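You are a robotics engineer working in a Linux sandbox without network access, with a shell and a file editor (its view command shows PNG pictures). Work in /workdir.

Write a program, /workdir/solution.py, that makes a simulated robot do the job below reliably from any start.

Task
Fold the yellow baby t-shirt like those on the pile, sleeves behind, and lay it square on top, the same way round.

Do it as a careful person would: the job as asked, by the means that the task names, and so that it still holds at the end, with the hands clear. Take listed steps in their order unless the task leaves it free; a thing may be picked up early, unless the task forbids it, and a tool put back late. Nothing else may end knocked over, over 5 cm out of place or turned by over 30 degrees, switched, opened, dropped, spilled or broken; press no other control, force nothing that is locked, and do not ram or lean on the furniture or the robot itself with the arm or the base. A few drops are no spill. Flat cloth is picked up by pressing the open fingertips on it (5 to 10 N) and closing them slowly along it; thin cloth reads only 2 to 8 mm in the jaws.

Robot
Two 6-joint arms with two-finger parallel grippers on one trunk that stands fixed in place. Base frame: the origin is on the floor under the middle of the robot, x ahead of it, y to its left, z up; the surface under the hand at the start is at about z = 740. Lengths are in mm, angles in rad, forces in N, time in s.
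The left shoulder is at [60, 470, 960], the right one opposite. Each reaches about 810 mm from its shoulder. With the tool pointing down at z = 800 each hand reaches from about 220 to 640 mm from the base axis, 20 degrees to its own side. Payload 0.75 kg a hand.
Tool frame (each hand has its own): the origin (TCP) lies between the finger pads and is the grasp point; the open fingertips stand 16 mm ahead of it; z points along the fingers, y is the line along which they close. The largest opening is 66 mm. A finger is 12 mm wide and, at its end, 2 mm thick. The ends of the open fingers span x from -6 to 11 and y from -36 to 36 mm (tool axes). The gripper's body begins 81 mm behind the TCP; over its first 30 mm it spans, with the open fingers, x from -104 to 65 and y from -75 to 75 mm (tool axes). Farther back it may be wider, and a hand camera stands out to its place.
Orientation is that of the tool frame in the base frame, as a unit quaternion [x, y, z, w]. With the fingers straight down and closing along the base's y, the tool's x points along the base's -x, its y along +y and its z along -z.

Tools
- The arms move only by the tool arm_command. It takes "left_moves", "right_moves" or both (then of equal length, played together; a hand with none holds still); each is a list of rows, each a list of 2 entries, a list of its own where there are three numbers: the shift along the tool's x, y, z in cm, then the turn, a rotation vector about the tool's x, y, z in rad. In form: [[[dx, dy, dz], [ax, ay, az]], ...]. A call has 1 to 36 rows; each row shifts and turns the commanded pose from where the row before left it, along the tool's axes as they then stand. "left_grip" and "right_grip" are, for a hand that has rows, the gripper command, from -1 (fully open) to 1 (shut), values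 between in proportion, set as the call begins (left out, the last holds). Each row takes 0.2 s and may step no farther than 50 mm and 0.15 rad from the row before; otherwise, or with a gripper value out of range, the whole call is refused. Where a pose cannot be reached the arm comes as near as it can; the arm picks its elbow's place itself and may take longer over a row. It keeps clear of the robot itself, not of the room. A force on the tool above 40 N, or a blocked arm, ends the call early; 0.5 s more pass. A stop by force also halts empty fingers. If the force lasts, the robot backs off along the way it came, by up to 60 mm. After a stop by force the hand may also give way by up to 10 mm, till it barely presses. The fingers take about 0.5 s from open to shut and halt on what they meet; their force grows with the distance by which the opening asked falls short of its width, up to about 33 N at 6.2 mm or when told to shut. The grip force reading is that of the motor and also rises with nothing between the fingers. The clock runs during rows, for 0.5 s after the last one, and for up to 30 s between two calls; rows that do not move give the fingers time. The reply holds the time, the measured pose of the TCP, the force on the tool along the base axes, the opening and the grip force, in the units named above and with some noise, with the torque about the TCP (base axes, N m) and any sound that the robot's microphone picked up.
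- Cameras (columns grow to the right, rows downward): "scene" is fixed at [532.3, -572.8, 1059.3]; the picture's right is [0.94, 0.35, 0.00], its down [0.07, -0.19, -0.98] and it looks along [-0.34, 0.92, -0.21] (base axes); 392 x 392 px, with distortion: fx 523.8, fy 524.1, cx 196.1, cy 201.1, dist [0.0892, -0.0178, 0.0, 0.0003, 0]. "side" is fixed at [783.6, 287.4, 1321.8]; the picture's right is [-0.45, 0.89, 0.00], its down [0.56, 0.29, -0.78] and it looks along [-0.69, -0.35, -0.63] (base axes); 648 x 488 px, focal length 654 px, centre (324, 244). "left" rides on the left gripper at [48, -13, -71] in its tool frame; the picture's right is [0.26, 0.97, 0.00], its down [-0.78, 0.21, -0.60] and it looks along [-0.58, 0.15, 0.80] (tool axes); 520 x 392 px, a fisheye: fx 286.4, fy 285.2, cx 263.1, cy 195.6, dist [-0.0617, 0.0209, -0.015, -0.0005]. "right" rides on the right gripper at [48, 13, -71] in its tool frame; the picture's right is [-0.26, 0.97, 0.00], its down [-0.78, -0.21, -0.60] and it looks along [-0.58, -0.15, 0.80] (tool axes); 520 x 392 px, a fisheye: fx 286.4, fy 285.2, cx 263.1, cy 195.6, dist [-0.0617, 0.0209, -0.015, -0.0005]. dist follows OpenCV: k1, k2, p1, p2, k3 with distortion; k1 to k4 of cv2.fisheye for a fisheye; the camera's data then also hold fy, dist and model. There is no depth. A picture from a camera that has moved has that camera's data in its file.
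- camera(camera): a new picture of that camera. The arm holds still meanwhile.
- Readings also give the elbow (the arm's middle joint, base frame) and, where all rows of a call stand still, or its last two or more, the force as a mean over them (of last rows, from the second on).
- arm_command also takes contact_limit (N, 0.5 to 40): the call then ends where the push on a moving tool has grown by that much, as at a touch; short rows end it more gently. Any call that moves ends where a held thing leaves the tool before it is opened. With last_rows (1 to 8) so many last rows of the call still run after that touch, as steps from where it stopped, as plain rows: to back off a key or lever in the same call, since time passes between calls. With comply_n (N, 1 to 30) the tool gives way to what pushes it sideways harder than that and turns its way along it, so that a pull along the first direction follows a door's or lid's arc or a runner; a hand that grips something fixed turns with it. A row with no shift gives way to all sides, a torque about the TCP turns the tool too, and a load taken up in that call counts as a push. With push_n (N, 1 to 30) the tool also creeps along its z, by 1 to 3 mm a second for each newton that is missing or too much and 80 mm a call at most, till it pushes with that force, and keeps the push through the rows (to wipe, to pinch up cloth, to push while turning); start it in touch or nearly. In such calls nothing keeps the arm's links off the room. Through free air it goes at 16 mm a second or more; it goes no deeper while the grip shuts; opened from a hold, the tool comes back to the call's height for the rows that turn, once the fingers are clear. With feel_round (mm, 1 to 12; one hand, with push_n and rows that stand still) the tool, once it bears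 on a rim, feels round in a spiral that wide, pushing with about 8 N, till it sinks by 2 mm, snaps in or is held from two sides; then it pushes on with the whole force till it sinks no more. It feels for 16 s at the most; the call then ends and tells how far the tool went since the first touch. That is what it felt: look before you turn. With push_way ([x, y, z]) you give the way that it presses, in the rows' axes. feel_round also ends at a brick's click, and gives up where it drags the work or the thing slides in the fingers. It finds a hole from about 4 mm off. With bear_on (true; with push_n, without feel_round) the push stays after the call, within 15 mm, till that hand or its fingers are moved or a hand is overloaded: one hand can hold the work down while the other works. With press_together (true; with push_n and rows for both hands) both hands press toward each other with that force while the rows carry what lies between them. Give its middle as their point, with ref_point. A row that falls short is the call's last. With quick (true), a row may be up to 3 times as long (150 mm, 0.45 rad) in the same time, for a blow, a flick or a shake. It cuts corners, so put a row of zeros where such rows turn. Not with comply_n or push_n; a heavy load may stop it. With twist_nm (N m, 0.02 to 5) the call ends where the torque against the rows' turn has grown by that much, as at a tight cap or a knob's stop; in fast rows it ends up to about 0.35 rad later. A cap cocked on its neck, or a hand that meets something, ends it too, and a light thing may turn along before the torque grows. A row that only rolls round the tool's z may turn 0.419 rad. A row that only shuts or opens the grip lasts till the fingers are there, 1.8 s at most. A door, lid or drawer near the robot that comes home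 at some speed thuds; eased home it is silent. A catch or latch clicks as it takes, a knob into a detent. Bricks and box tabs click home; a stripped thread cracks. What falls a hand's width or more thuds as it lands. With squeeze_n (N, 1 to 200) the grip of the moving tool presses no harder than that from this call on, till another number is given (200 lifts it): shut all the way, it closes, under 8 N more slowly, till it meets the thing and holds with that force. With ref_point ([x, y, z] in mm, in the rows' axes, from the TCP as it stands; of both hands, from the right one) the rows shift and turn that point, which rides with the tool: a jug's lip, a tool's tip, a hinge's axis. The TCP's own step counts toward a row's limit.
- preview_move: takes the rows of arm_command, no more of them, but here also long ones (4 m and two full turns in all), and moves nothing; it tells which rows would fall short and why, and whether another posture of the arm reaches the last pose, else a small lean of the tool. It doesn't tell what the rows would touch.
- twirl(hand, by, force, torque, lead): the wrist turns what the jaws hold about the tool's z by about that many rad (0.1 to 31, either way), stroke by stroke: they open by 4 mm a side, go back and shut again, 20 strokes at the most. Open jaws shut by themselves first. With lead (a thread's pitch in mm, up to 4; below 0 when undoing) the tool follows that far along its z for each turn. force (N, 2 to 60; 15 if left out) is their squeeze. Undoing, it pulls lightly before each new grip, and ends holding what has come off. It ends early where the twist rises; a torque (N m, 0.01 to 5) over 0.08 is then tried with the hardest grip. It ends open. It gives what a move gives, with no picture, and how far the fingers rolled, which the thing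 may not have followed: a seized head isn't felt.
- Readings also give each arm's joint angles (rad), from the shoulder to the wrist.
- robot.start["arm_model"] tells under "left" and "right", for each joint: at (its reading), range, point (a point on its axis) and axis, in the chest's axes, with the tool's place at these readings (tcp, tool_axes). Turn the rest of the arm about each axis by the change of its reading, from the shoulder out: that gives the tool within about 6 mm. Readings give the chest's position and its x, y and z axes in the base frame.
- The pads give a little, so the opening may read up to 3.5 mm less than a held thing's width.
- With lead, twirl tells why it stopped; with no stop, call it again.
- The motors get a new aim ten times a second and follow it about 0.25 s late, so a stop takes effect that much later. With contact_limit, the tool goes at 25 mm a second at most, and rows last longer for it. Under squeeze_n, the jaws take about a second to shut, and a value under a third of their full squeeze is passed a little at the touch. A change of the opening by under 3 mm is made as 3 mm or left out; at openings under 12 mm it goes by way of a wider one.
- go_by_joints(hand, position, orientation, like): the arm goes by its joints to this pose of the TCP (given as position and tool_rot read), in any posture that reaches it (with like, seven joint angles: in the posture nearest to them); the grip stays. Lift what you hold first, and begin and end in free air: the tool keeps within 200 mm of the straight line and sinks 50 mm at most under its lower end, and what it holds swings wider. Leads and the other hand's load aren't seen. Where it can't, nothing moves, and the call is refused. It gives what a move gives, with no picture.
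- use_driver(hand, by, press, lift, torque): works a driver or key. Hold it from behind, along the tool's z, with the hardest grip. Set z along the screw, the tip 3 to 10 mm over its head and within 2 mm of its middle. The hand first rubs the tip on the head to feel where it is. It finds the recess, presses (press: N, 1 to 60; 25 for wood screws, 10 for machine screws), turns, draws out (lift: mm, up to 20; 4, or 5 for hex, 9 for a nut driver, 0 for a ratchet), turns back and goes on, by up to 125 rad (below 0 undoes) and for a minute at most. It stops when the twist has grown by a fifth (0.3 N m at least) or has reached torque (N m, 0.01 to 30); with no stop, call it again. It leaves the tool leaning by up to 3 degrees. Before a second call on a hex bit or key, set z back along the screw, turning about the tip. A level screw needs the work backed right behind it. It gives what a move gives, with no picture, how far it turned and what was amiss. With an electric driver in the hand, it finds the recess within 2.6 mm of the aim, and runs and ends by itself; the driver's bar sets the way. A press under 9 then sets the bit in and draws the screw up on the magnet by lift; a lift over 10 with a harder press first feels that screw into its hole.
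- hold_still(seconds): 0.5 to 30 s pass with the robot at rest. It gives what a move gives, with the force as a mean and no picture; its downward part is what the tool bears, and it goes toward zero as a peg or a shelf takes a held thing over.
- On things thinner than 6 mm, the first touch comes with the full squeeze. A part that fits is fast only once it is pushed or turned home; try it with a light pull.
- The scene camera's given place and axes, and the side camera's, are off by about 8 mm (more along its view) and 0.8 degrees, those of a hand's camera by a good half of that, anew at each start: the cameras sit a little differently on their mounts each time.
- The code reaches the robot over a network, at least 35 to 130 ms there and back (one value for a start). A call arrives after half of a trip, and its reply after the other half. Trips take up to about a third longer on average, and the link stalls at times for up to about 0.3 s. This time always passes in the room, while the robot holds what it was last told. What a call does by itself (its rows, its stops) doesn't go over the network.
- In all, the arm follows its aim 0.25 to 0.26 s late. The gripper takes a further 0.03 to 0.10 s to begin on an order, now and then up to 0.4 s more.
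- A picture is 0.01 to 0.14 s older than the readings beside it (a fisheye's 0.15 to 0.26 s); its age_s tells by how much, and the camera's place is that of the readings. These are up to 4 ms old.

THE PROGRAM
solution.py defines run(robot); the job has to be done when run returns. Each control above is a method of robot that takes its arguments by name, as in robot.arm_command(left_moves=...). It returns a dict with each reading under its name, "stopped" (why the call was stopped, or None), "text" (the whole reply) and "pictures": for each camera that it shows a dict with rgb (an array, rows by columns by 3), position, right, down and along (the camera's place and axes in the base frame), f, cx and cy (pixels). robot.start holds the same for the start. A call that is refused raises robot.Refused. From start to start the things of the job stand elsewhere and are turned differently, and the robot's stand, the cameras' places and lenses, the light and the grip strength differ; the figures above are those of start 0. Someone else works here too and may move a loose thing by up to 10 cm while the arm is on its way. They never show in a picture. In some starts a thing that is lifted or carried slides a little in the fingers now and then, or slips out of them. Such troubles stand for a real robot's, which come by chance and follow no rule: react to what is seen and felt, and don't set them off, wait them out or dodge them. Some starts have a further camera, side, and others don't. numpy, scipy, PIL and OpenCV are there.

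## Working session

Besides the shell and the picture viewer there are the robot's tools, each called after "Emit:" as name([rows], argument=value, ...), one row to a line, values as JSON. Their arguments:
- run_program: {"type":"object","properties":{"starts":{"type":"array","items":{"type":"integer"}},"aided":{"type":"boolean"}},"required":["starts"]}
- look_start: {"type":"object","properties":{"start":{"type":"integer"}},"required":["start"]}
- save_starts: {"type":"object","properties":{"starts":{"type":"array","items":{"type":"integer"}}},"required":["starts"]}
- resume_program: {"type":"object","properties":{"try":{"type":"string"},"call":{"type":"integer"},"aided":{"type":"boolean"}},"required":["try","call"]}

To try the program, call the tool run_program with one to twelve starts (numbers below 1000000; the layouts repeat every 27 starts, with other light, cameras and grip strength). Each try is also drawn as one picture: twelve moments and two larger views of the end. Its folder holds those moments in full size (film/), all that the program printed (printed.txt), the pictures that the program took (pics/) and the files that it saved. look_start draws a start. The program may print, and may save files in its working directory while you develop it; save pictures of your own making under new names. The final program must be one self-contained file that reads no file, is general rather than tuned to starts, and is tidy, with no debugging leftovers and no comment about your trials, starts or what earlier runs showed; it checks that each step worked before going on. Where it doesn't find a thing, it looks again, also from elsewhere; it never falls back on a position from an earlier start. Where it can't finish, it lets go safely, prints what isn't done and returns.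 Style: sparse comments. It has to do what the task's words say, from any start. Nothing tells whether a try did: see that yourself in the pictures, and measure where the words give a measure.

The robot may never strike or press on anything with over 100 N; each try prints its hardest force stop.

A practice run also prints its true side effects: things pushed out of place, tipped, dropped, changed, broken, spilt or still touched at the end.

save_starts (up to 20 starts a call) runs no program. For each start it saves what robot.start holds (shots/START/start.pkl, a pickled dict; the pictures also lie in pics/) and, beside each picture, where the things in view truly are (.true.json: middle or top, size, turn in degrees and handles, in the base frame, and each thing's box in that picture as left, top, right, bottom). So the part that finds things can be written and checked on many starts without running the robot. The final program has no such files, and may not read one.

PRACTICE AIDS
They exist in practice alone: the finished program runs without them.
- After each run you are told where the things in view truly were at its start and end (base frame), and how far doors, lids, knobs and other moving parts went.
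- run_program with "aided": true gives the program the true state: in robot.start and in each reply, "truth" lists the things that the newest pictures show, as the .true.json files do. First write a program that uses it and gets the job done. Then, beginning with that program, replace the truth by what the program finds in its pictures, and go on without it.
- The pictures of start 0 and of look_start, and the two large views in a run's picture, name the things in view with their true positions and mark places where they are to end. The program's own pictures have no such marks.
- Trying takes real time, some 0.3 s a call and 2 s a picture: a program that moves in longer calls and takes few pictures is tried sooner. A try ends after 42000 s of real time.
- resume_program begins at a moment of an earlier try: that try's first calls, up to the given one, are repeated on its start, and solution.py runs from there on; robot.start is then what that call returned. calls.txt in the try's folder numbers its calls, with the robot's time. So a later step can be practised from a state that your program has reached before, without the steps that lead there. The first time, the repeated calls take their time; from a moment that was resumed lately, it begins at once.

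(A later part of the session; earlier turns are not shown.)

```bash
cd /workdir && ls && ls dev && cat src/a_core.py
```

```text
dev
pics
runs
shots
solution.py
src
src_015
start0
base5.py
base6.py
base8.py
c1.py
c2.py
c3.py
c4.py
c5.py
c6.py
c7.py
cal.pkl
cal2.pkl
cal3.pkl
crop.py
e1.py
e2.py
e3.py
e4.py
e5.py
e6.py
e7.py
e8.py
e9.py
f1.py
f2.py
geo.py
hook.py
lay.py
lib.py
m.py
m1.png
m2.png
m3.png
mk.py
mk2.py
mock.py
mont.py
old_d_lay.py
pts.npy
t1.py
t2.py
tops.py
tops2.py
tv.py
v.png
v1.py
v2.png
v2.py
v3.png
vis.py
"""Folds the baby t-shirt with its sleeves behind and lays it on the pile."""
import cv2
import numpy as np
from scipy.spatial.transform import Rotation as Rot

TABLE = 740.0
HANDS = ("left", "right")
SIDE = {"left": 1, "right": -1}
TIP = np.array([0, 0, 16.0])
UP = np.array([0, 0, 1.0])
STILL = [[0, 0, 0], [0, 0, 0]]
WRIST_REACH = 572.0


class Unfinished(Exception):
    pass


class Frame:
    """A place on the table: u runs from hem to collar, v to the left, z up."""

    def __init__(self, x, y, heading):
        self.origin = np.array([x, y], float)
        self.heading = float(heading)
        c, s = np.cos(np.radians(heading)), np.sin(np.radians(heading))
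        self.axes = np.array([[c, s], [-s, c]])

    def __call__(self, u, v, z=0.0):
        return np.append(self.origin + np.array([u, v]) @ self.axes, TABLE + z)

    def local(self, points):
        return (np.asarray(points)[..., :2] - self.origin) @ self.axes.T

    def moved(self, u, v, turn=0.0):
        return Frame(*self(u, v)[:2], self.heading + turn)

    def toward(self, other, share):
        return Frame(*(self.origin + share * (other.origin - self.origin)),
                     self.heading + share * wrap(other.heading - self.heading))

    def apart(self, other):
        return np.linalg.norm(self.origin - other.origin), abs(wrap(self.heading - other.heading))


def wrap(degrees):
    return (degrees + 180) % 360 - 180


def pointing(yaw=0.0, pitch=0.0, roll=0.0):
    """Fingers down, closing across yaw; pitch tips them forward, roll to the left."""
    return Rot.from_euler("ZYX", [yaw, -pitch, roll], degrees=True) * Rot.from_quat([0, 1, 0, 0])


# ---------------------------------------------------------------- arms

class Arm:
    """Kinematics of one arm, with the errors of its joint readings and camera mount."""

    def __init__(self, hand, start):
        model, chest = start["arm_model"][hand], np.array(start["chest position"])
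        self.used = [j for j, axis in enumerate(model["axis"]) if any(axis)]
        axes = np.array(model["axis"])[self.used]
        self.axes = axes / np.linalg.norm(axes, axis=1, keepdims=True)
        self.points = np.array(model["point"])[self.used] + chest
        self.zero = np.array(model["at"])[self.used]
        self.tool = Rot.from_matrix(np.array(model["tool_axes"]).T).as_matrix()
        self.fingertips = model["tcp"] + chest + self.tool @ TIP
        self.shoulder = self.points[1]
        self.wrist_length = np.linalg.norm(self.fingertips - self.points[4])
        self.error, self.low = np.zeros(12), 0.0

    @property
    def offset(self):
        return self.error[:6]

    def chain(self, q):
        """Fingertip place, tool axes, and each joint's axis and point."""
        turn, shift, axes, points = np.eye(3), np.zeros(3), [], []
        steps = Rot.from_rotvec(self.axes * (q - self.zero)[:, None]).as_matrix()
        for axis, point, step in zip(self.axes, self.points, steps):
            axes.append(turn @ axis)
            points.append(turn @ point + shift)
            shift = shift + turn @ (point - step @ point)
            turn = turn @ step
        return turn @ self.fingertips + shift, turn @ self.tool, np.array(axes), np.array(points)

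    def pose(self, q):
        place, tool = self.chain(q)[:2]
        return place, Rot.from_matrix(tool)

    def solve(self, place, rot, q):
        for _ in range(30):
            at, tool, axes, points = self.chain(q)
            miss = np.r_[place - at, 200 * Rot.from_matrix(rot.as_matrix() @ tool.T).as_rotvec()]
            if np.abs(miss).max() < 0.05:
                break
            jac = np.c_[np.cross(axes, at - points), 200 * axes].T
            step = np.linalg.solve(jac.T @ jac + 25 * np.eye(6), jac.T @ miss)
            q = q + step / max(1, np.abs(step).max() / 0.3)
        return q

    def true_pose(self, q):
        place, rot = self.pose(q + self.offset)
        return place - UP * self.low, rot

    def readings(self, place, rot, q):
        """The joint readings, near q, at which the fingertips truly have this pose."""
        return self.solve(place + UP * self.low, rot, q + self.offset) - self.offset

    def radius(self, place):
        return np.linalg.norm((place - self.shoulder)[:2])

    def span(self, place, rot):
        return np.linalg.norm(place - rot.apply([0, 0, self.wrist_length]) - self.shoulder, axis=-1)

    def leaned(self, place, rot, reach=WRIST_REACH):
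        """The pose with the least lean of the tool that the arm can reach."""
        out = (place - self.shoulder) / self.radius(place)
        leans = Rot.from_rotvec(np.radians(np.arange(0, 75, 0.2))[:, None] * [out[1], -out[0], 0]) * rot
        spans = self.span(place, leans)
        best = int(np.argmax(spans <= max(reach, spans.min())))
        wrist = place - leans[best].apply([0, 0, self.wrist_length]) - self.shoulder
        return place - wrist * max(0, 1 - reach / spans[best]), leans[best]

    def pitched(self, place, rot):
        """The same with both fingertips kept level, as far as that helps."""
        leans = rot * Rot.from_rotvec(np.radians(np.arange(0, 22.0))[:, None] * [0, -1, 0])
        spans = self.span(place + 12 * UP, leans)
        return place, leans[int(np.argmax(spans <= max(WRIST_REACH, spans.min())))]


class Hands:
    """Moves both fingertips through poses given in true coordinates."""

    def __init__(self, robot):
        self.robot, self.now = robot, robot.start
        self.arms = {h: Arm(h, robot.start) for h in HANDS}
        self.sent = {h: self.joints(h) for h in HANDS}

    def joints(self, hand):
        return np.array(self.now[hand + "_joint angles"])[self.arms[hand].used]

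    def tip(self, hand):
        return self.arms[hand].true_pose(self.joints(hand))

    def aim(self, hand):
        return self.arms[hand].true_pose(self.sent[hand])

    def opening(self, hand):
        return self.now[hand + "_opening"]

    def command(self, rows, opening=None, **options):
        for hand in rows:
            options[hand + "_moves"] = rows[hand]
            if opening is not None:
                options[hand + "_grip"] = float(np.clip(1 - opening / 33, -1, 1))
        self.now = self.robot.arm_command(**options)
        for hand in rows:
            if self.now["stopped"] or hand + " hand out of reach" in self.now["text"]:
                self.sent[hand] = self.joints(hand)
        return not self.now["stopped"]

    def line(self, hand, q, start, goal, count):
        """Joint readings and rows along a straight line; None if a row is too long."""
        arm, turn = self.arms[hand], (start[1].inv() * goal[1]).as_rotvec()
        joints, rows, (place, rot) = [], [], arm.pose(q)
        excess = max(0, arm.span(*arm.true_pose(q)) - WRIST_REACH)
        for share in np.arange(1, count + 1) / count:
            pose = arm.leaned(start[0] + share * (goal[0] - start[0]), start[1] * Rot.from_rotvec(share * turn),
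                              WRIST_REACH + excess * (1 - share))
            q = arm.readings(*pose, q)
            next_place, next_rot = arm.pose(q)
            shift = rot.inv().apply(next_place - next_rot.apply(TIP) - place) + TIP
            twist = (rot.inv() * next_rot).as_rotvec()
            if np.linalg.norm(shift) > 49 or np.linalg.norm(twist) > 0.145:
                return None
            joints.append(q)
            rows.append([(shift / 10).tolist(), twist.tolist()])
            place, rot = next_place, next_rot
        return joints, rows

    def go(self, *stops, step=45, opening=None):
        """Each stop maps hands to poses. False if the robot stopped on the way."""
        last = {h: self.aim(h) for h in stops[0]}
        joints, rows = {h: [self.sent[h]] for h in last}, {h: [] for h in last}
        for stop in stops:
            count = max(int(np.linalg.norm(stop[h][0] - last[h][0]) / step) for h in stop) + 1
            while True:
                lines = {h: self.line(h, joints[h][-1], last[h], stop[h], count) for h in stop}
                if all(lines.values()):
                    break
                count += 1 + count // 6
                if count > 100:
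                    raise Unfinished("a move is out of the arms' reach")
            for h in stop:
                joints[h] += lines[h][0]
                rows[h] += lines[h][1]
            last = stop
        for first in range(0, len(next(iter(rows.values()))), 36):
            for h in rows:
                self.sent[h] = joints[h][:first + 37][-1]
            if not self.command({h: rows[h][first:first + 36] for h in rows}, opening):
                return False
        return True

    def settle(self, poses):
        """Takes out the level error that the soft joints leave."""
        for hand in poses:
            place, rot = self.aim(hand)
            place[:2] = self.tip(hand)[0][:2]
            self.sent[hand] = self.arms[hand].readings(place, rot, self.sent[hand])
        self.go(poses)

    def grip(self, hands, opening):
        self.command({h: [STILL] for h in hands}, opening)

    def press(self, hands, force):
        way = np.mean([self.aim(h)[1].inv().apply(-UP) for h in hands], axis=0)
        for count in (8, 4, 4, 4):
            self.command({h: [STILL] * count for h in hands}, push_n=force, push_way=way.tolist())
            if all(self.now[h + "_wrist_force"][2] > 0.75 * force for h in hands):
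                break
        for hand in hands:
            place, rot = self.aim(hand)
            place[2] = self.tip(hand)[0][2] - 12
            self.sent[hand] = self.arms[hand].readings(place, rot, self.sent[hand])

    def rise(self, hands, height, opening=None):
        self.go({h: (self.aim(h)[0] * [1, 1, 0] + UP * (TABLE + height), self.aim(h)[1]) for h in hands},
                opening=opening)

    def shoot(self, hands=HANDS):
        return [Shot(self.arms[h], self.joints(h), self.robot.camera(camera=h)["pictures"][h]) for h in hands]

    def look(self, poses, *via):
        """Pictures from these poses, taken once the arms have come to rest."""
        self.go(*via, poses, poses, poses, opening=66)
        return self.shoot(list(poses))


# ---------------------------------------------------------------- seeing

def mirrored(half):
    half = np.array(half, float)
    return np.vstack([half[:-1], half[::-1] * [1, -1]])


# Outlines in mm: the open shirt from the middle of its hem, a folded one from its centre.
SHIRT = mirrored([(0, 0), (0, 135), (208, 135.5), (192, 173), (266, 218), (300, 166), (327, 115),
                  (341, 81), (349, 62), (362, 47), (352, 25), (349, 0)])
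PILE = mirrored([(-88, 0), (-88, 52), (-73, 70), (-8, 77), (49, 78), (69, 70), (75, 48), (83, 42), (75, 22), (74, 0)])
PILE_TOP = 40


class Shot:
    """A hand camera's picture, sorted into yellow cloth, green cloth and bare table."""

    def __init__(self, arm, q, picture):
        self.arm, self.q, self.picture = arm, q, picture
        image = cv2.GaussianBlur(picture["rgb"].astype("f4"), (0, 0), 0.7) + 1
        high = image.max(2)
        grey = (image.min(2) > 0.6 * high) & (high > 0.45 * np.percentile(high, 90))
        if np.sum(grey & (high < 252)) > 2000:
            grey &= high < 252
        r, g, b = np.moveaxis(image / (np.median(image[grey], axis=0) if grey.any() else 200), 2, 0)
        self.light = np.maximum(np.maximum(r, g), b).astype("f4")
        self.tint = {"yellow": ((np.minimum(r, 1.15 * g) - b) / self.light).astype("f4"),
                     "green": (1.8 * np.minimum(g - r, 1.5 * (g - b)) / self.light).astype("f4")}
        box = np.ones((3, 3), "u1")
        dark = cv2.morphologyEx((self.light < 0.36).astype("u1"), cv2.MORPH_OPEN, box)
        self.hidden = cv2.dilate(dark, box, iterations=3) > 0
        self.hidden[:3] = self.hidden[-3:] = self.hidden[:, :3] = self.hidden[:, -3:] = True
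        self.cloth = {name: cv2.morphologyEx(((tint > 0.3) & (self.light > 0.36)).astype("u1"), cv2.MORPH_OPEN, box)
                      for name, tint in self.tint.items()}
        angle = np.linspace(0, 1.15, 200)
        self.lens = angle, angle * np.polyval(np.r_[picture["dist"][::-1], 1], angle ** 2)

    def camera(self):
        """True place and axes of the camera."""
        read_place, read_tool = self.arm.chain(self.q)[:2]
        place, tool = self.arm.chain(self.q + self.arm.offset)[:2]
        turn = tool @ read_tool.T
        axes = turn @ np.array([self.picture[k] for k in ("right", "down", "along")]).T
        place = place + turn @ (self.picture["position"] - read_place) + axes @ self.arm.error[9:]
        return place, axes @ Rot.from_rotvec(self.arm.error[6:9]).as_matrix()

    def sample(self, layer, points, outside=0):
        place, axes = self.camera()
        x, y, z = np.moveaxis((points - place) @ axes, -1, 0)
        radius = np.hypot(x, y) + 1e-9
        scale = np.interp(np.arctan2(radius, z), *self.lens, right=99) / radius
        p = self.picture
        return cv2.remap(layer, (p["cx"] + p["f"] * scale * x).astype("f4"), (p["cy"] + p["fy"] * scale * y).astype("f4"),
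                         cv2.INTER_LINEAR, borderValue=outside)

    def rim(self, colour):
        """Rays, in camera axes, through the cloth's edge where it borders on something bright."""
        loops = cv2.findContours(self.cloth[colour], cv2.RETR_EXTERNAL, cv2.CHAIN_APPROX_NONE)[0]
        spots = np.vstack([c[:, 0] for c in loops if cv2.contourArea(c) > 900] + [np.zeros((0, 2), int)])
        spots = spots[~self.hidden[spots[:, 1], spots[:, 0]]][::4]
        if not len(spots):
            return np.zeros((0, 3))
        tint = self.tint[colour]
        inward = np.stack([cv2.Sobel(tint, -1, *d, ksize=5)[spots[:, 1], spots[:, 0]] for d in ((1, 0), (0, 1))], 1)
        inward /= np.linalg.norm(inward, axis=1, keepdims=True) + 1e-9

        def across(layer, offsets):
            at = (spots[:, None] + inward[:, None] * np.array(offsets)[:, None]).astype("f4")
            return cv2.remap(layer, at[..., 0], at[..., 1], cv2.INTER_LINEAR)

        rise = np.clip(np.diff(across(tint, np.linspace(-3, 3, 13))), 0, None) ** 2
        edge = spots + inward * (rise @ np.linspace(-2.75, 2.75, 12) / (rise.sum(1) + 1e-9))[:, None]
        edge = edge[across(self.light, [-3, -5]).min(1) > 0.6 * across(self.light, [4, 6]).mean(1)]
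        p = self.picture
        flat = (edge - [p["cx"], p["cy"]]) / [p["f"], p["fy"]]
        radius = np.linalg.norm(flat, axis=1) + 1e-9
        angle = np.interp(radius, *self.lens[::-1])
        return np.c_[flat * (np.sin(angle) / radius)[:, None], np.cos(angle)]

    def ground(self, rays, height):
        """Where the rays meet a level plane, and how far that is from the camera."""
        place, axes = self.camera()
        rays = rays @ axes.T
        rays = rays[rays[:, 2] < -0.25]
        distance = (TABLE + height - place[2]) / rays[:, 2]
        return place + rays * distance[:, None], distance


def nearest(points, outline):
    """For each point its offset from the outline, and the outline's normal there."""
    edges = np.diff(outline, axis=0)
    offsets = points[:, None] - outline[:-1]
    offsets -= np.clip((offsets * edges).sum(2) / (edges * edges).sum(1), 0, 1)[..., None] * edges
    best = (offsets ** 2).sum(2).argmin(1)
    normals = edges[best][:, ::-1] * [-1, 1]
    return offsets[np.arange(len(points)), best], normals / np.linalg.norm(normals, axis=1, keepdims=True)


def top_view(shots, colour, frame, height, u, v):
    """Over a grid in the frame: how many shots see that cloth, and how many something else."""
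    grid = np.stack(np.meshgrid(u, v, indexing="ij"), -1) @ frame.axes + frame.origin
    grid = np.dstack([grid, np.full(grid.shape[:2], TABLE + height)])
    cloth = sum(s.sample(s.cloth[colour] * ~s.hidden, grid) for s in shots)
    other = sum(s.sample(((s.cloth[colour] == 0) & ~s.hidden & (s.light > 0.5)).astype("u1"), grid) for s in shots)
    return cloth, other


def search(shots, colour, outline, height, headings):
    """The rough place of an outline anywhere on the table, or None."""
    cell, size = 6, int(np.abs(outline).max() / 6) + 6
    x, y = np.arange(0, 900, cell), np.arange(-750, 600, cell)
    cloth, other = top_view(shots, colour, Frame(0, 0, 0), height, x, y)
    votes = np.pad((cloth / (cloth + other + 1e-6) - 0.4 * other / (cloth + other + 1e-6)).astype("f4"), size)
    best, found = 0.3, None
    for heading in headings:
        shape = np.zeros((2 * size + 1,) * 2, "f4")
        cv2.fillPoly(shape, [np.int32(np.round(outline @ Frame(0, 0, heading).axes / cell))[:, ::-1] + size], 1)
        _, score, _, (j, i) = cv2.minMaxLoc(cv2.matchTemplate(votes, shape / shape.sum(), cv2.TM_CCORR))
        if score > best:
            best, found = score, Frame(x[i], y[j], heading)
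    return found


def match(shots, colour, outline, height, frame, keep=lambda uv: np.ones(len(uv), bool)):
    """Fits an outline to the edges seen. Gives its frame and the share of edge that agrees."""
    points = np.vstack([s.ground(s.rim(colour), height)[0] for s in shots])
    for scale in (25, 18, 12, 8, 6, 4, 4):
        uv = frame.local(points)
        uv = uv[keep(uv)]
        if len(uv) < 15:
            return frame, 0.0
        offsets, normals = nearest(uv, outline)
        weights = 1 / (1 + (offsets ** 2).sum(1) / scale ** 2) ** 2
        jac = np.c_[normals, np.radians(uv[:, 0] * normals[:, 1] - uv[:, 1] * normals[:, 0])]
        frame = frame.moved(*np.linalg.solve(jac.T @ (jac * weights[:, None]) + np.diag([0.5, 0.5, 3]),
                                             jac.T @ (weights * (offsets * normals).sum(1))))
    return frame, float(np.mean(np.linalg.norm(offsets, axis=1) < 6))


def calibrate(arms, shots, frame):
    """Fits both arms' errors and the open shirt's frame to its outline in all shots."""
    spread = np.r_[np.radians([1.2, 1.2, 1.5, 3, 2.5, 3, 0.4, 0.4, 0.4]), 3, 3, 6]
    rims = [s.rim("yellow") for s in shots]
    for arm in arms:
        arm.error = np.zeros(12)
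    for scale in (50, 40, 30, 25, 20, 15, 12, 9, 7, 5, 4, 3, 3):
        normal, slope, agree = np.zeros((27, 27)), np.zeros(27), []
        for shot, rays in zip(shots, rims):
            arm, first = shot.arm, 12 * arms.index(shot.arm)
            own = slice(first, first + 12)
            place, axes = shot.camera()
            tip, _, joint_axes, joint_points = arm.chain(shot.q + arm.offset)
            points, distance = shot.ground(rays, 2)
            offsets, normals = nearest(frame.local(points), SHIRT)
            level, sight = normals @ frame.axes, points - place
            push = np.c_[level, -(level * sight[:, :2]).sum(1) / sight[:, 2]]
            arm_of = points[:, :2] - frame.origin
            jac = np.zeros((len(points), 27))
            jac[:, own] = np.c_[np.einsum("njk,nk->nj", np.cross(joint_axes, points[:, None] - joint_points), push),
                                np.cross(sight, push) @ axes, push @ axes]
            jac[:, 24:] = -np.c_[normals, np.radians(arm_of[:, 0] * level[:, 1] - arm_of[:, 1] * level[:, 0])]
            misfit = np.linalg.norm(offsets, axis=1) * 350 / distance
            weights = 0.3 / scale * (350 / distance) ** 2 / (1 + (misfit / scale) ** 2) ** 2
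            normal += jac.T @ (jac * weights[:, None])
            slope += jac.T @ (weights * (offsets * normals).sum(1))
            # The fingertips themselves lie within some millimetres of their reading.
            tip_jac = np.c_[np.cross(joint_axes, tip - joint_points).T, np.zeros((3, 6))]
            prior = (tip_jac.T @ tip_jac / 4.0 ** 2 + np.diag(spread ** -2)) * 2 / len(shots)
            normal[own, own] += prior
            slope[own] += prior @ arm.error
            if len(points) > 40:
                agree.append(np.mean(misfit < 4))
        step = -np.linalg.solve(normal + 1e-6 * np.eye(27), slope)
        for i, arm in enumerate(arms):
            arm.error = arm.error + step[12 * i:12 * i + 12]
        frame = frame.moved(*step[24:])
    return frame, min(agree) if len(agree) >= 4 else 0.0
```

```bash
cd /workdir && cat src/b_fold.py
```

```text
class Footprint:
    """The yellow cloth as seen from above, in a frame."""

    def __init__(self, shots, frame, height):
        self.frame, self.u, self.v = frame, np.arange(-180, 480, 2.0), np.arange(-280, 282, 2.0)
        cloth, other = top_view(shots, "yellow", frame, height, self.u, self.v)
        mask = cv2.morphologyEx(((cloth > 0) & (other == 0)).astype("u1"), cv2.MORPH_OPEN, np.ones((3, 3), "u1"))
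        loops = cv2.findContours(mask, cv2.RETR_EXTERNAL, cv2.CHAIN_APPROX_NONE)[0]
        if not loops or max(map(cv2.contourArea, loops)) < 2000:
            raise Unfinished("the shirt is not where it should be")
        loop = max(loops, key=cv2.contourArea)
        self.mask = cv2.drawContours(0 * mask, [loop], -1, 1, -1) > 0
        corners = cv2.approxPolyDP(loop, 1.2, True)[:, 0]
        self.outline = np.c_[self.u[corners[:, 1]], self.v[corners[:, 0]]][np.r_[:len(corners), 0]]

    def side(self, sign, u0, u1, rank=50):
        """How far the left (+1) or right (-1) edge lies out between u0 and u1."""
        rows = self.mask[(self.u >= u0) & (self.u <= u1)]
        reach = [np.max(sign * self.v[row]) + 1 for row in rows if row.any()]
        return np.percentile(reach, rank) if reach else 0.0

    def end(self, sign, v0, v1, rank=50):
        """The u of the far (+1) or near (-1) edge between v0 and v1."""
        columns = self.mask.T[(self.v >= min(v0, v1)) & (self.v <= max(v0, v1))]
        reach = [np.max(sign * self.u[column]) + 1 for column in columns if column.any()]
        return sign * np.percentile(reach, rank) if reach else 0.0

    def centred(self, u0, u1):
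        """The frame on the middle line of the stretch from u0 to u1."""
        stations = np.linspace(u0, u1, 9)
        middles = [(self.side(1, u - 8, u + 8) - self.side(-1, u - 8, u + 8)) / 2 for u in stations]
        slope, shift = np.polyfit(stations, middles, 1)
        return self.frame.moved(0, shift, np.degrees(np.arctan(slope)))


# ---------------------------------------------------------------- folding

WORK = Frame(270, 62, -4)
P = dict(w_top=72, w_hem=72, side_open=44, force=7.5, least=3.7, g=38, pitch=35, mid=-4, mid_open=44, land=95, stop=-79, drop=16)


def both(x, y, z, yaw, pitch, roll=0):
    return {h: (np.array([x, SIDE[h] * y, z], float), pointing(SIDE[h] * yaw, pitch, SIDE[h] * roll)) for h in HANDS}


def overhead(x=350, y=30):
    return {h: (place + [0, y, 0], rot) for h, (place, rot) in both(x, 125, 1020, 0, -15, -10).items()}


def find_shirt(hands):
    """Looks at the open shirt from three places, which also calibrates arms and cameras."""
    for shift in (0, 60, -40):
        views = both(410 + shift, 185, 1000, -90, -15), both(420 + shift, 135, 885, -90, 15), overhead(340, 0)
        shots = [shot for view in views for shot in hands.look(view)]
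        frame = search(shots, "yellow", SHIRT, 2, range(-180, 180, 6))
        if frame:
            frame, agreement = calibrate(list(hands.arms.values()), shots, frame)
            note("calibration", agreement, frame, [a.error for a in hands.arms.values()])
            if agreement > 0.55:
                return frame
    raise Unfinished("no open yellow shirt was found")


def pinch(hands, poses, opening, least, force=6.5):
    """Presses the open fingertips on the cloth and closes them."""
    todo, poses = list(poses), {h: hands.arms[h].pitched(*poses[h]) for h in poses}
    for attempt in range(4):
        def above(height):
            # Under load the fingertips creep away from the shoulder.
            return {h: (poses[h][0] + UP * height + 4 * (hands.arms[h].shoulder - poses[h][0]) * [1, 1, 0]
                        / hands.arms[h].radius(poses[h][0]), poses[h][1]) for h in todo}

        if attempt:
            hands.go(above(6), above(6), opening=opening)
        hands.go(above(30 if attempt else 75), above(12), opening=min(66, opening + 4 * attempt))
        hands.settle(above(10))
        hands.press(todo, min(10, force + 1.5 * attempt))
        hands.grip(todo, 0)
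        note("bite", {h: (hands.opening(h), hands.tip(h)[0] - poses[h][0]) for h in todo})
        todo = [h for h in todo if hands.opening(h) < (least if attempt < 2 else 1.0)]
        if not todo:
            return
    raise Unfinished("the cloth could not be picked up")


def pinch_flat(hands, poses, opening, least, force=6.5):
    """Pinches the open shirt; the touch also tells how high the fingertips truly are."""
    pinch(hands, poses, opening, least, force)
    for hand, arm in hands.arms.items():
        arm.low = float(np.clip(arm.low + hands.tip(hand)[0][2] - TABLE - 1, -12, 12))


def holding(hands):
    return all(hands.opening(h) > 0.6 for h in HANDS)


def slide(hands, frame, goal):
    """Draws the open shirt over the table by two places on its leading edge."""
    du, dv = frame.local(goal(150, 0)) - [150, 0]
    sign = 1 if dv > 0 else -1
    far, near = HANDS[::sign]
    if abs(dv) < 0.9 * du and all(hands.arms[h].radius(frame(312, SIDE[h] * 90)) < 690 for h in HANDS):
        spots = {h: (312, SIDE[h] * 90, -15 * SIDE[h], 25) for h in HANDS}
    elif abs(dv) < -0.6 * du:
        spots = {h: (35, SIDE[h] * 100, 0, 5) for h in HANDS}
    else:
        hem_u = next((u for u in range(40, 120, 5) if frame(u, sign * 100)[0] > 262), 120)
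        lean = np.clip((frame(hem_u, sign * 100)[0] - 250) / 2.5, 5, 20)
        spots = {far: (276, sign * 152, -15 * sign, 22), near: (hem_u, sign * 100, 15 * sign, lean)}
        # The pinch itself draws the hem toward that side.
        goal = goal.moved(0, -24 * sign, 4 * sign)

    def at(place, z):
        return {h: (place(u, v, z), pointing(place.heading + yaw, pitch)) for h, (u, v, yaw, pitch) in spots.items()}

    pinch_flat(hands, at(frame, 0), 38, 1.8)
    hands.go(at(frame, 22), at(frame.toward(goal, 0.5), 18), at(goal, 12), at(goal, 0), step=22)
    hands.grip(HANDS, 40)
    hands.rise(HANDS, 80)


def arrange(hands, frame):
    """Brings the open shirt to where both hands reach all of it."""
    for _ in range(3):
        middle = WORK.local(frame(170, 0)) - [170, 0]
        if -14 < middle[0] < 22 and -20 < middle[1] < 16 and abs(frame.heading - WORK.heading) < 6:
            break
        slide(hands, frame, WORK)
        shots = hands.look(overhead())
        frame = search(shots, "yellow", SHIRT, 2, range(-60, 61, 6))
        if not frame:
            raise Unfinished("the shirt no longer lies open")
        frame, agreement = match(shots, "yellow", SHIRT, 2, frame)
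        note("slid", agreement, frame)
        show(shots, frame, 2)
    return frame


def fold_side(hands, frame, sign):
    """Lifts one side along the fold's line, so that it hangs, and lays the body back over it."""
    far, near = HANDS[::sign]

    def at(inward=0, z_far=0, z_near=0, twist=0):
        return {far: (frame(308, sign * (P["w_top"] - inward), z_far), pointing(frame.heading - 20 * sign * twist, 25)),
                near: (frame(26, sign * (P["w_hem"] - inward), z_near), pointing(frame.heading + 20 * sign * twist, 5))}

    pinch_flat(hands, at(twist=1), P["side_open"], P["least"], P["force"])
    hands.go(at(25, 75, 75), at(108, 162, 118), at(65, 120, 60), at(15, 68, 34), at(-8, 30, 18), at(-15, 6, 6), step=21)
    hands.grip(HANDS, 30)
    hands.go(at(-20, 75, 75))


def fold_sides(hands, frame):
    fold_side(hands, frame, -1)
    shots = hands.look(overhead())
    frame, agreement = match(shots, "yellow", SHIRT, 2, frame, lambda uv: uv[:, 1] > -40)
    cloth = Footprint(shots, frame, 9)
    note("side1", agreement, frame, [cloth.side(-1, u - 15, u + 15) for u in (25, 100, 180, 250, 310)])
    show(shots, frame, 9)
    fold_side(hands, frame, 1)
    shots = hands.look(overhead())
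    cloth = Footprint(shots, Footprint(shots, frame, 9).centred(40, 300), 9)
    note("side2", cloth.frame, [sum(cloth.side(s, u - 15, u + 15) for s in (1, -1)) for u in (25, 100, 180, 250, 310)])
    show(shots, cloth.frame, 9)
    return cloth
```

```bash
cd /workdir && cat src/c_pile.py src/d_lay.py dev/hook.py dev/mk2.py dev/f2.py
```

```text
# ---------------------------------------------------------------- the pile

def over_pile(x, y):
    return {"right": (np.array([np.clip(x - 10, 310, 470), y + 25, 1000.0]), pointing(0, -15))}


def find_pile(hands, x=400, y=-390):
    """The green top piece. Its print lies toward the fold, away from the collar."""
    for dx, dy in ((0, 0), (0, 170), (90, -150), (0, 350)):
        shots = hands.look(over_pile(x + dx, y + dy))
        frame = search(shots, "green", PILE, 33, range(0, 90, 6))
        if not frame:
            continue
        if np.linalg.norm(frame.origin - [x + dx, y + dy]) > 70:
            shots = hands.look(over_pile(*frame.origin))
            frame = search(shots, "green", PILE, 33, range(0, 90, 6)) or frame
        frame = match(shots, "green", PILE, 33, frame)[0]
        grid = np.arange(-66, 67, 3.0)
        u, v = grid[np.argwhere(top_view(shots, "green", frame, PILE_TOP, grid, grid)[1] > 0)].T
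        if len(u) > 60:
            quarters = np.round(np.arctan2(-v.mean(), -u.mean()) / (np.pi / 2))
            frame, agreement = match(shots, "green", PILE, 33, frame.moved(0, 0, 90 * quarters))
            frame.heading = wrap(frame.heading)
            note("pile", agreement, frame)
            if agreement > 0.5:
                return frame
    raise Unfinished("the pile was not found")


def bends(start, end, way):
    """A pushed pile goes where its side faces, so it is steered along two arcs between poses (x, y, heading).
    Gives the chord, and the angles to it at the start, the middle and the end."""
    chord = end[..., 0] - start[..., 0] + 1j * (end[..., 1] - start[..., 1])
    first, last = (np.radians(wrap(pose[..., 2] + way - np.degrees(np.angle(chord)))) for pose in (start, end))
    return chord, first, -(first + last) / 2, last


def strokes(start, end, way):
    """Where along the side to push, how sharply the pile has to turn, and whether it can be done."""
    chord, first, middle, last = bends(start, end, way)
    curves = 2 * np.array([middle - first, last - middle]) / np.maximum(np.abs(chord), 1)
    offset, sharpest = np.clip(-65 ** 2 * curves.mean(0), -22, 22), np.abs(curves).max(0)
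    possible = (np.abs(chord) > 14) & (np.maximum(abs(first), abs(last)) < 0.9) & (sharpest < 0.009)
    possible &= np.abs(curves[0] - curves[1]) < 0.013
    for pose, back in ((start, 105), (end, 80)):
        ahead = np.exp(1j * np.radians(pose[..., 2] + way))
        tip = pose[..., 0] + 1j * pose[..., 1] + (1j * offset - back) * ahead
        possible &= (tip.real > 268) & (np.abs(tip - 50 * ahead - (60 - 470j)) < 560)
    return offset, sharpest, possible


def plan_push(start, goal, slack):
    """The next push toward the goal: the pile's pose after it, its direction and offset."""
    start, goal = (np.r_[f.origin, f.heading] for f in (start, goal))
    steps = np.r_[-6:7, 8:40:3, -8:-40:-3]
    misses = np.stack(np.meshgrid(5 * steps[np.abs(steps) < 25], 5 * steps, 4 * steps[np.abs(steps) < 15]), -1).reshape(-1, 3)
    ends = goal + misses
    error = np.linalg.norm(misses / slack, axis=1)
    ways = (0, 90, 180, -90)
    one_more = np.any([strokes(ends, goal, way)[2] for way in ways], axis=0)
    cost = np.minimum(error, np.where(one_more, 1, 2) + 0.03 * error)
    cost[(ends[:, 0] < 305) | (ends[:, 1] > max(start[1], goal[1]) + 5)] = np.inf
    options = []
    for way in ways:
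        offset, sharpest, possible = strokes(start, ends, way)
        total = np.where(possible, cost + (0.3 if way % 180 == 0 else 0) + 3000 * sharpest ** 2, np.inf)
        best = np.argmin(total)
        options.append((total[best], way, offset[best], tuple(ends[best])))
    total, way, offset, end = min(options)
    if total == np.inf:
        raise Unfinished("the pile cannot be pushed from any side")
    return Frame(*end), way, offset


def push(hands, start, end, way, offset):
    """Pushes the pile with two open fingertips low on its side."""
    chord, *angles = bends(*(np.r_[f.origin, f.heading] for f in (start, end)), way)
    count = 2 * int(abs(chord) / 42) + 2
    angles = np.interp(np.linspace(0, 2, count + 1), [0, 1, 2], angles)
    track = np.r_[0, np.cumsum(np.exp(0.5j * (angles[1:] + angles[:-1])))]
    track = complex(*start.origin) + track * chord / track[-1]

    def at(i, gap=0, z=5):
        side = Frame(track[i].real, track[i].imag, np.degrees(np.angle(chord) + angles[i]))
        return {"right": (side(-(93 if way == 0 else 81) - gap, offset, z), pointing(side.heading, 22))}

    hands.go(at(0, 25, 120), at(0, 22, 8), opening=66)
    hands.settle(at(0, 20))
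    hands.go(*map(at, range(count + 1)), at(-1), step=25)
    hands.go(at(-1, 12, 12), at(-1, 18, 120))


def move_pile(hands, frame, goal, slack, locate):
    """Pushes until the pile lies at the goal within the slack (x, y, heading)."""
    for _ in range(6):
        miss = np.r_[frame.origin - goal.origin, wrap(frame.heading - goal.heading)]
        if np.all(np.abs(miss) <= slack):
            return frame
        end, way, offset = plan_push(frame, goal, slack)
        note("push", end, way, offset)
        push(hands, frame, end, way, offset)
        frame = locate(end)
    raise Unfinished("the pile could not be pushed into place")


# ---------------------------------------------------------------- laying it on the pile

def lay_on_pile(hands, strip, pile):
    """Lifts the strip by its middle, so that it hangs in half, and lays it down toward the pile's fold."""
    middle = (strip.end(-1, -40, 40) + strip.end(1, -60, 60, 92)) / 2 + P["mid"]
    left, right = (strip.side(SIDE[h], middle - 30, middle + 30) for h in HANDS)
    start = strip.frame.moved(middle, (left - right) / 2)

    def at(frame, u=0, z=0, out=0):
        return {h: (frame(u, SIDE[h] * (P["g"] + out), z),
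                    pointing(frame.heading - 90 * SIDE[h], P["pitch"] + 3 * SIDE[h])) for h in HANDS}

    pinch(hands, at(start, z=6), P["mid_open"], 4.5, 7.5)
    high = PILE_TOP + 185
    hands.go(at(start, 0, 80), at(start, 0, high), step=20)
    peek()
    hands.go(at(pile, P["land"], high), step=20)
    peek()
    hands.go(at(pile, P["land"], PILE_TOP + 160), at(pile, P["stop"] + 35, PILE_TOP + 42),
             at(pile, P["stop"], PILE_TOP + P["drop"]), step=18)
    peek()
    hands.grip(HANDS, 33)
    hands.go(at(pile, P["stop"] - 10, PILE_TOP + 90, 15), at(pile, P["stop"], PILE_TOP + 150, 70))


def report(hands, pile):
    hands.go({"left": overhead(350, 130)["left"]})
    shots = hands.look(over_pile(*pile.origin))
    cloth = Footprint(shots, pile, PILE_TOP + 14)
    note("laid", cloth.end(-1, -55, 55, 80), cloth.end(1, -60, 60, 85),
         [[cloth.side(s, u - 12, u + 12) for u in (-55, 0, 50)] for s in (1, -1)])
    show(shots, pile.moved(-160, 0), PILE_TOP + 14)
    return cloth


def job(hands):
    strip = fold_sides(hands, arrange(hands, find_shirt(hands)))
    hands.go({"left": overhead(350, 130)["left"]})
    home = find_pile(hands)
    edge = strip.frame(110, -strip.side(-1, 20, 200, 90))
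    pile = move_pile(hands, home, Frame(352, edge[1] - 120, 5), [35, 18, 20], lambda end: find_pile(hands, *end.origin))
    shots = hands.look(overhead())
    strip = Footprint(shots, Footprint(shots, strip.frame, 9).centred(40, 300), 9)
    note("strip", strip.frame)
    show(shots, strip.frame, 9)
    lay_on_pile(hands, strip, pile)
    outline = report(hands, pile).outline

    def locate(guess):
        shots = hands.look(over_pile(*guess.origin))
        rough = search(shots, "yellow", outline, PILE_TOP + 14, guess.heading + np.arange(-30, 31, 6))
        frame, agreement = match(shots, "yellow", outline, PILE_TOP + 14, rough or guess)
        note("stack", agreement, frame)
        show(shots, frame.moved(-160, 0), PILE_TOP + 14)
        return frame

    move_pile(hands, pile, home, [22, 22, 13], locate)

import json as _json, time as _time
say=print
_LOG=open('log.txt','w');_ims=[];_H=[None];SID=None
def _f(x):
    if isinstance(x,Frame): return '<%.0f %.0f %.1f>'%(*x.origin,x.heading)
    if isinstance(x,dict): return ' '.join('%s:%s'%(k[0],_f(v)) for k,v in x.items())
        if len(x)==12 and isinstance(x,np.ndarray): x=np.r_[np.degrees(x[:9]),x[9:]]
        return '['+' '.join(map(_f,x))+']'
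    if isinstance(x,(float,np.floating)): return ('%.2f' if abs(x)<1 else '%.1f' if abs(x)<10 else '%.0f')%x
    return str(x)
_last=['']
def note(*a):
    _last[0]=a[0]
    s=' '.join(map(_f,a));say('##',s,file=_LOG,flush=True)
    if a[0] in('side2','laid'): say(s)
def show(shots,frame,height,tag=''):
    u=np.arange(400,-80,-1.5);v=np.arange(240,-240,-1.5)
    g=np.stack(np.meshgrid(u,v,indexing='ij'),-1)@frame.axes+frame.origin;g=np.dstack([g,np.full(g.shape[:2],TABLE+height)])
    acc=0;W=1e-6
    for s in shots:
        w=s.sample((~s.hidden).astype('f4'),g)*(0.02+1/(1+np.exp(np.clip(-np.sign(s.arm.shoulder[1])*v/6,-20,20))))[None]
        rgb=s.sample(s.picture['rgb'],g).astype('f4');rgb=rgb*190/np.percentile(s.picture['rgb'].reshape(-1,3),80,axis=0).max()
        acc=acc+rgb*w[...,None];W=W+w
    im=np.clip(acc/W[...,None],0,255).astype('u1')
    for y in (-81.5,0,81.5): im[::5,int((240-y)/1.5)]=(255,0,0)
    for x in range(0,400,100): im[int((400-x)/1.5),::6]=(0,0,255)
    cv2.putText(im,'%s t%.0f'%(SID,_H[0].now['time']),(3,14),0,.5,(0,0,160),1,cv2.LINE_AA)
    _ims.append(im);cv2.imwrite('top%02d_%s.png'%(len(_ims),_last[0]),im[:,:,::-1]);peek()
def peek():
    r=_H[0].robot;c='side' if 'side' in r.start['pictures'] else 'scene';x=r.camera(camera=c)
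    for t in x.get('truth') or []:
        if 'shirt' in t['name']: say('   T',{k:t[k] for k in ('centre','own_corners','neck','top_z','yaw') if k in t},file=_LOG)
_cmd=Hands.command
def _command(self,rows,opening=None,**o):
    ok=_cmd(self,rows,opening,**o);s='t=%.1f n%d %s'%(self.now['time'],len(next(iter(rows.values()))),'push' if 'push_n' in o else '')
    for h in rows:
        p,R=self.tip(h);a,Q=self.aim(h)
        s+=' | %s %s e%s %.1f F%s op %.1f'%(h[0],p.round().astype(int),(p-a).round().astype(int),np.degrees((R*Q.inv()).magnitude()),np.round(self.now[h+'_wrist_force']).astype(int),self.opening(h))
    extra=[l for l in self.now['text'].split('\n') if not l.startswith(('time:','left_','right_','chest ','left joints','right joints')) and 'stops so far' not in l]
    say(s,*extra,file=_LOG,flush=True)
    if extra or not ok: say('!t%.0f'%self.now['time'],end=' ')
    return ok
Hands.command=_command
def begin(robot):
    global SID
    SID=TAB.get(tuple(float(x) for x in robot.start['pictures']['scene']['position']));_H[0]=Hands(robot);return _H[0]
def finish(): say('time',_H[0].now['time'])
import sys,json,glob
tab={}
for f in glob.glob('shots/*/pics/000_scene.json'):
    tab[tuple(json.load(open(f))['position'])]=int(f.split('/')[1])
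s=''.join(open(f).read() for f in sorted(glob.glob('src/[a-y]_*.py')))+f'\nTAB={tab!r}\n'+open('dev/hook.py').read()
for f in sys.argv[1:]: s+=open(f).read()
open('solution.py','w').write(s)

VAR={}
def run(robot):
    hands=begin(robot);P.update(VAR.get(SID,{}));say(SID,VAR.get(SID))
    try: job(hands)
    except Unfinished as e: say('UNFINISHED',e)
    finally: finish()
```

```bash
cd /workdir && cat > dev/v3.py <<'E'

VAR={0:dict(g=45,pitch=31,w_hem=72),1:dict(g=38,pitch=35,w_hem=72),2:dict(g=32,pitch=38,w_hem=72),
4:dict(g=45,pitch=31,w_hem=78,w_top=72),7:dict(g=38,pitch=35,w_hem=78),10:dict(g=32,pitch=38,w_hem=78),
13:dict(g=45,pitch=31,w_hem=66),14:dict(g=38,pitch=35,w_hem=66),18:dict(g=38,pitch=35,w_hem=72,mid_open=34),
19:dict(g=38,pitch=35,w_hem=72,mid_open=56),21:dict(g=45,pitch=33,w_hem=72,drop=26),24:dict(g=45,pitch=33,w_hem=74,w_top=74,drop=8)}
E
python3 dev/mk2.py dev/f2.py dev/v3.py && python3 -c "import ast;ast.parse(open('solution.py').read())" && cat dev/tops2.py dev/crop.py
```

```text
import cv2,numpy as np,sys,glob,re
# tops2.py run scale names starts : picks the top view that follows each named note
run=sys.argv[1];sc=float(sys.argv[2]);names=sys.argv[3].split(',');rows=[]
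for s in sys.argv[4:]:
    fs=sorted(glob.glob(f'runs/{run}_start{s}/top*.png'));L=open(f'runs/{run}_start{s}/log.txt').read()
    n=len(re.findall('^## slid',L,re.M));idx=dict(side1=n,side2=n+1,strip=n+2,hem=n+3,laid=n+4,end=len(fs)-1);ims=[]
    for k in names:
        g=glob.glob(f'runs/{run}_start{s}/top*_{k}.png')
        im=cv2.imread(sorted(g)[-1]) if g else cv2.imread(fs[idx[k]]) if idx.get(k,99)<len(fs) and '_' not in fs[0].split('/')[-1] else np.zeros((320,320,3),'u1')
        ims.append(cv2.resize(im[10:310,50:270],None,fx=sc,fy=sc,interpolation=cv2.INTER_AREA if sc<1 else cv2.INTER_CUBIC))
    rows.append(np.hstack(ims))
per=max(1,int(1990/rows[0].shape[1]))
while len(rows)%per: rows.append(rows[0]*0)
cv2.imwrite('dev/v.png',np.vstack([np.hstack(rows[i:i+per]) for i in range(0,len(rows),per)]))
import sys;sys.path.insert(0,'dev')
from geo import *
# crop.py cols size x y z half files...
cols,size=int(sys.argv[1]),int(sys.argv[2]);X=np.array(list(map(float,sys.argv[3:6])));half=float(sys.argv[6]);ims=[]
for f in sys.argv[7:]:
    p=load(f);c,_=project(p,X);r=half*p['f']/np.linalg.norm(X-p['position']);k=size/2/r
    im=cv2.warpAffine(p['rgb'],np.array([[k,0,size/2-k*c[0]],[0,k,size/2-k*c[1]]]),(size,size),flags=cv2.INTER_CUBIC)
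    im=np.clip(im*(200/max(np.percentile(im,85),1)),0,255).astype('u1')
    cv2.putText(im,f.split('/')[1].split('start')[-1]+' '+f.split('/')[-1][:-4],(3,14),0,.5,(255,0,0),1,cv2.LINE_AA);ims.append(im)
while len(ims)%cols: ims.append(ims[0]*0)
cv2.imwrite('dev/v.png',np.vstack([np.hstack(ims[i:i+cols]) for i in range(0,len(ims),cols)])[:,:,::-1])
```

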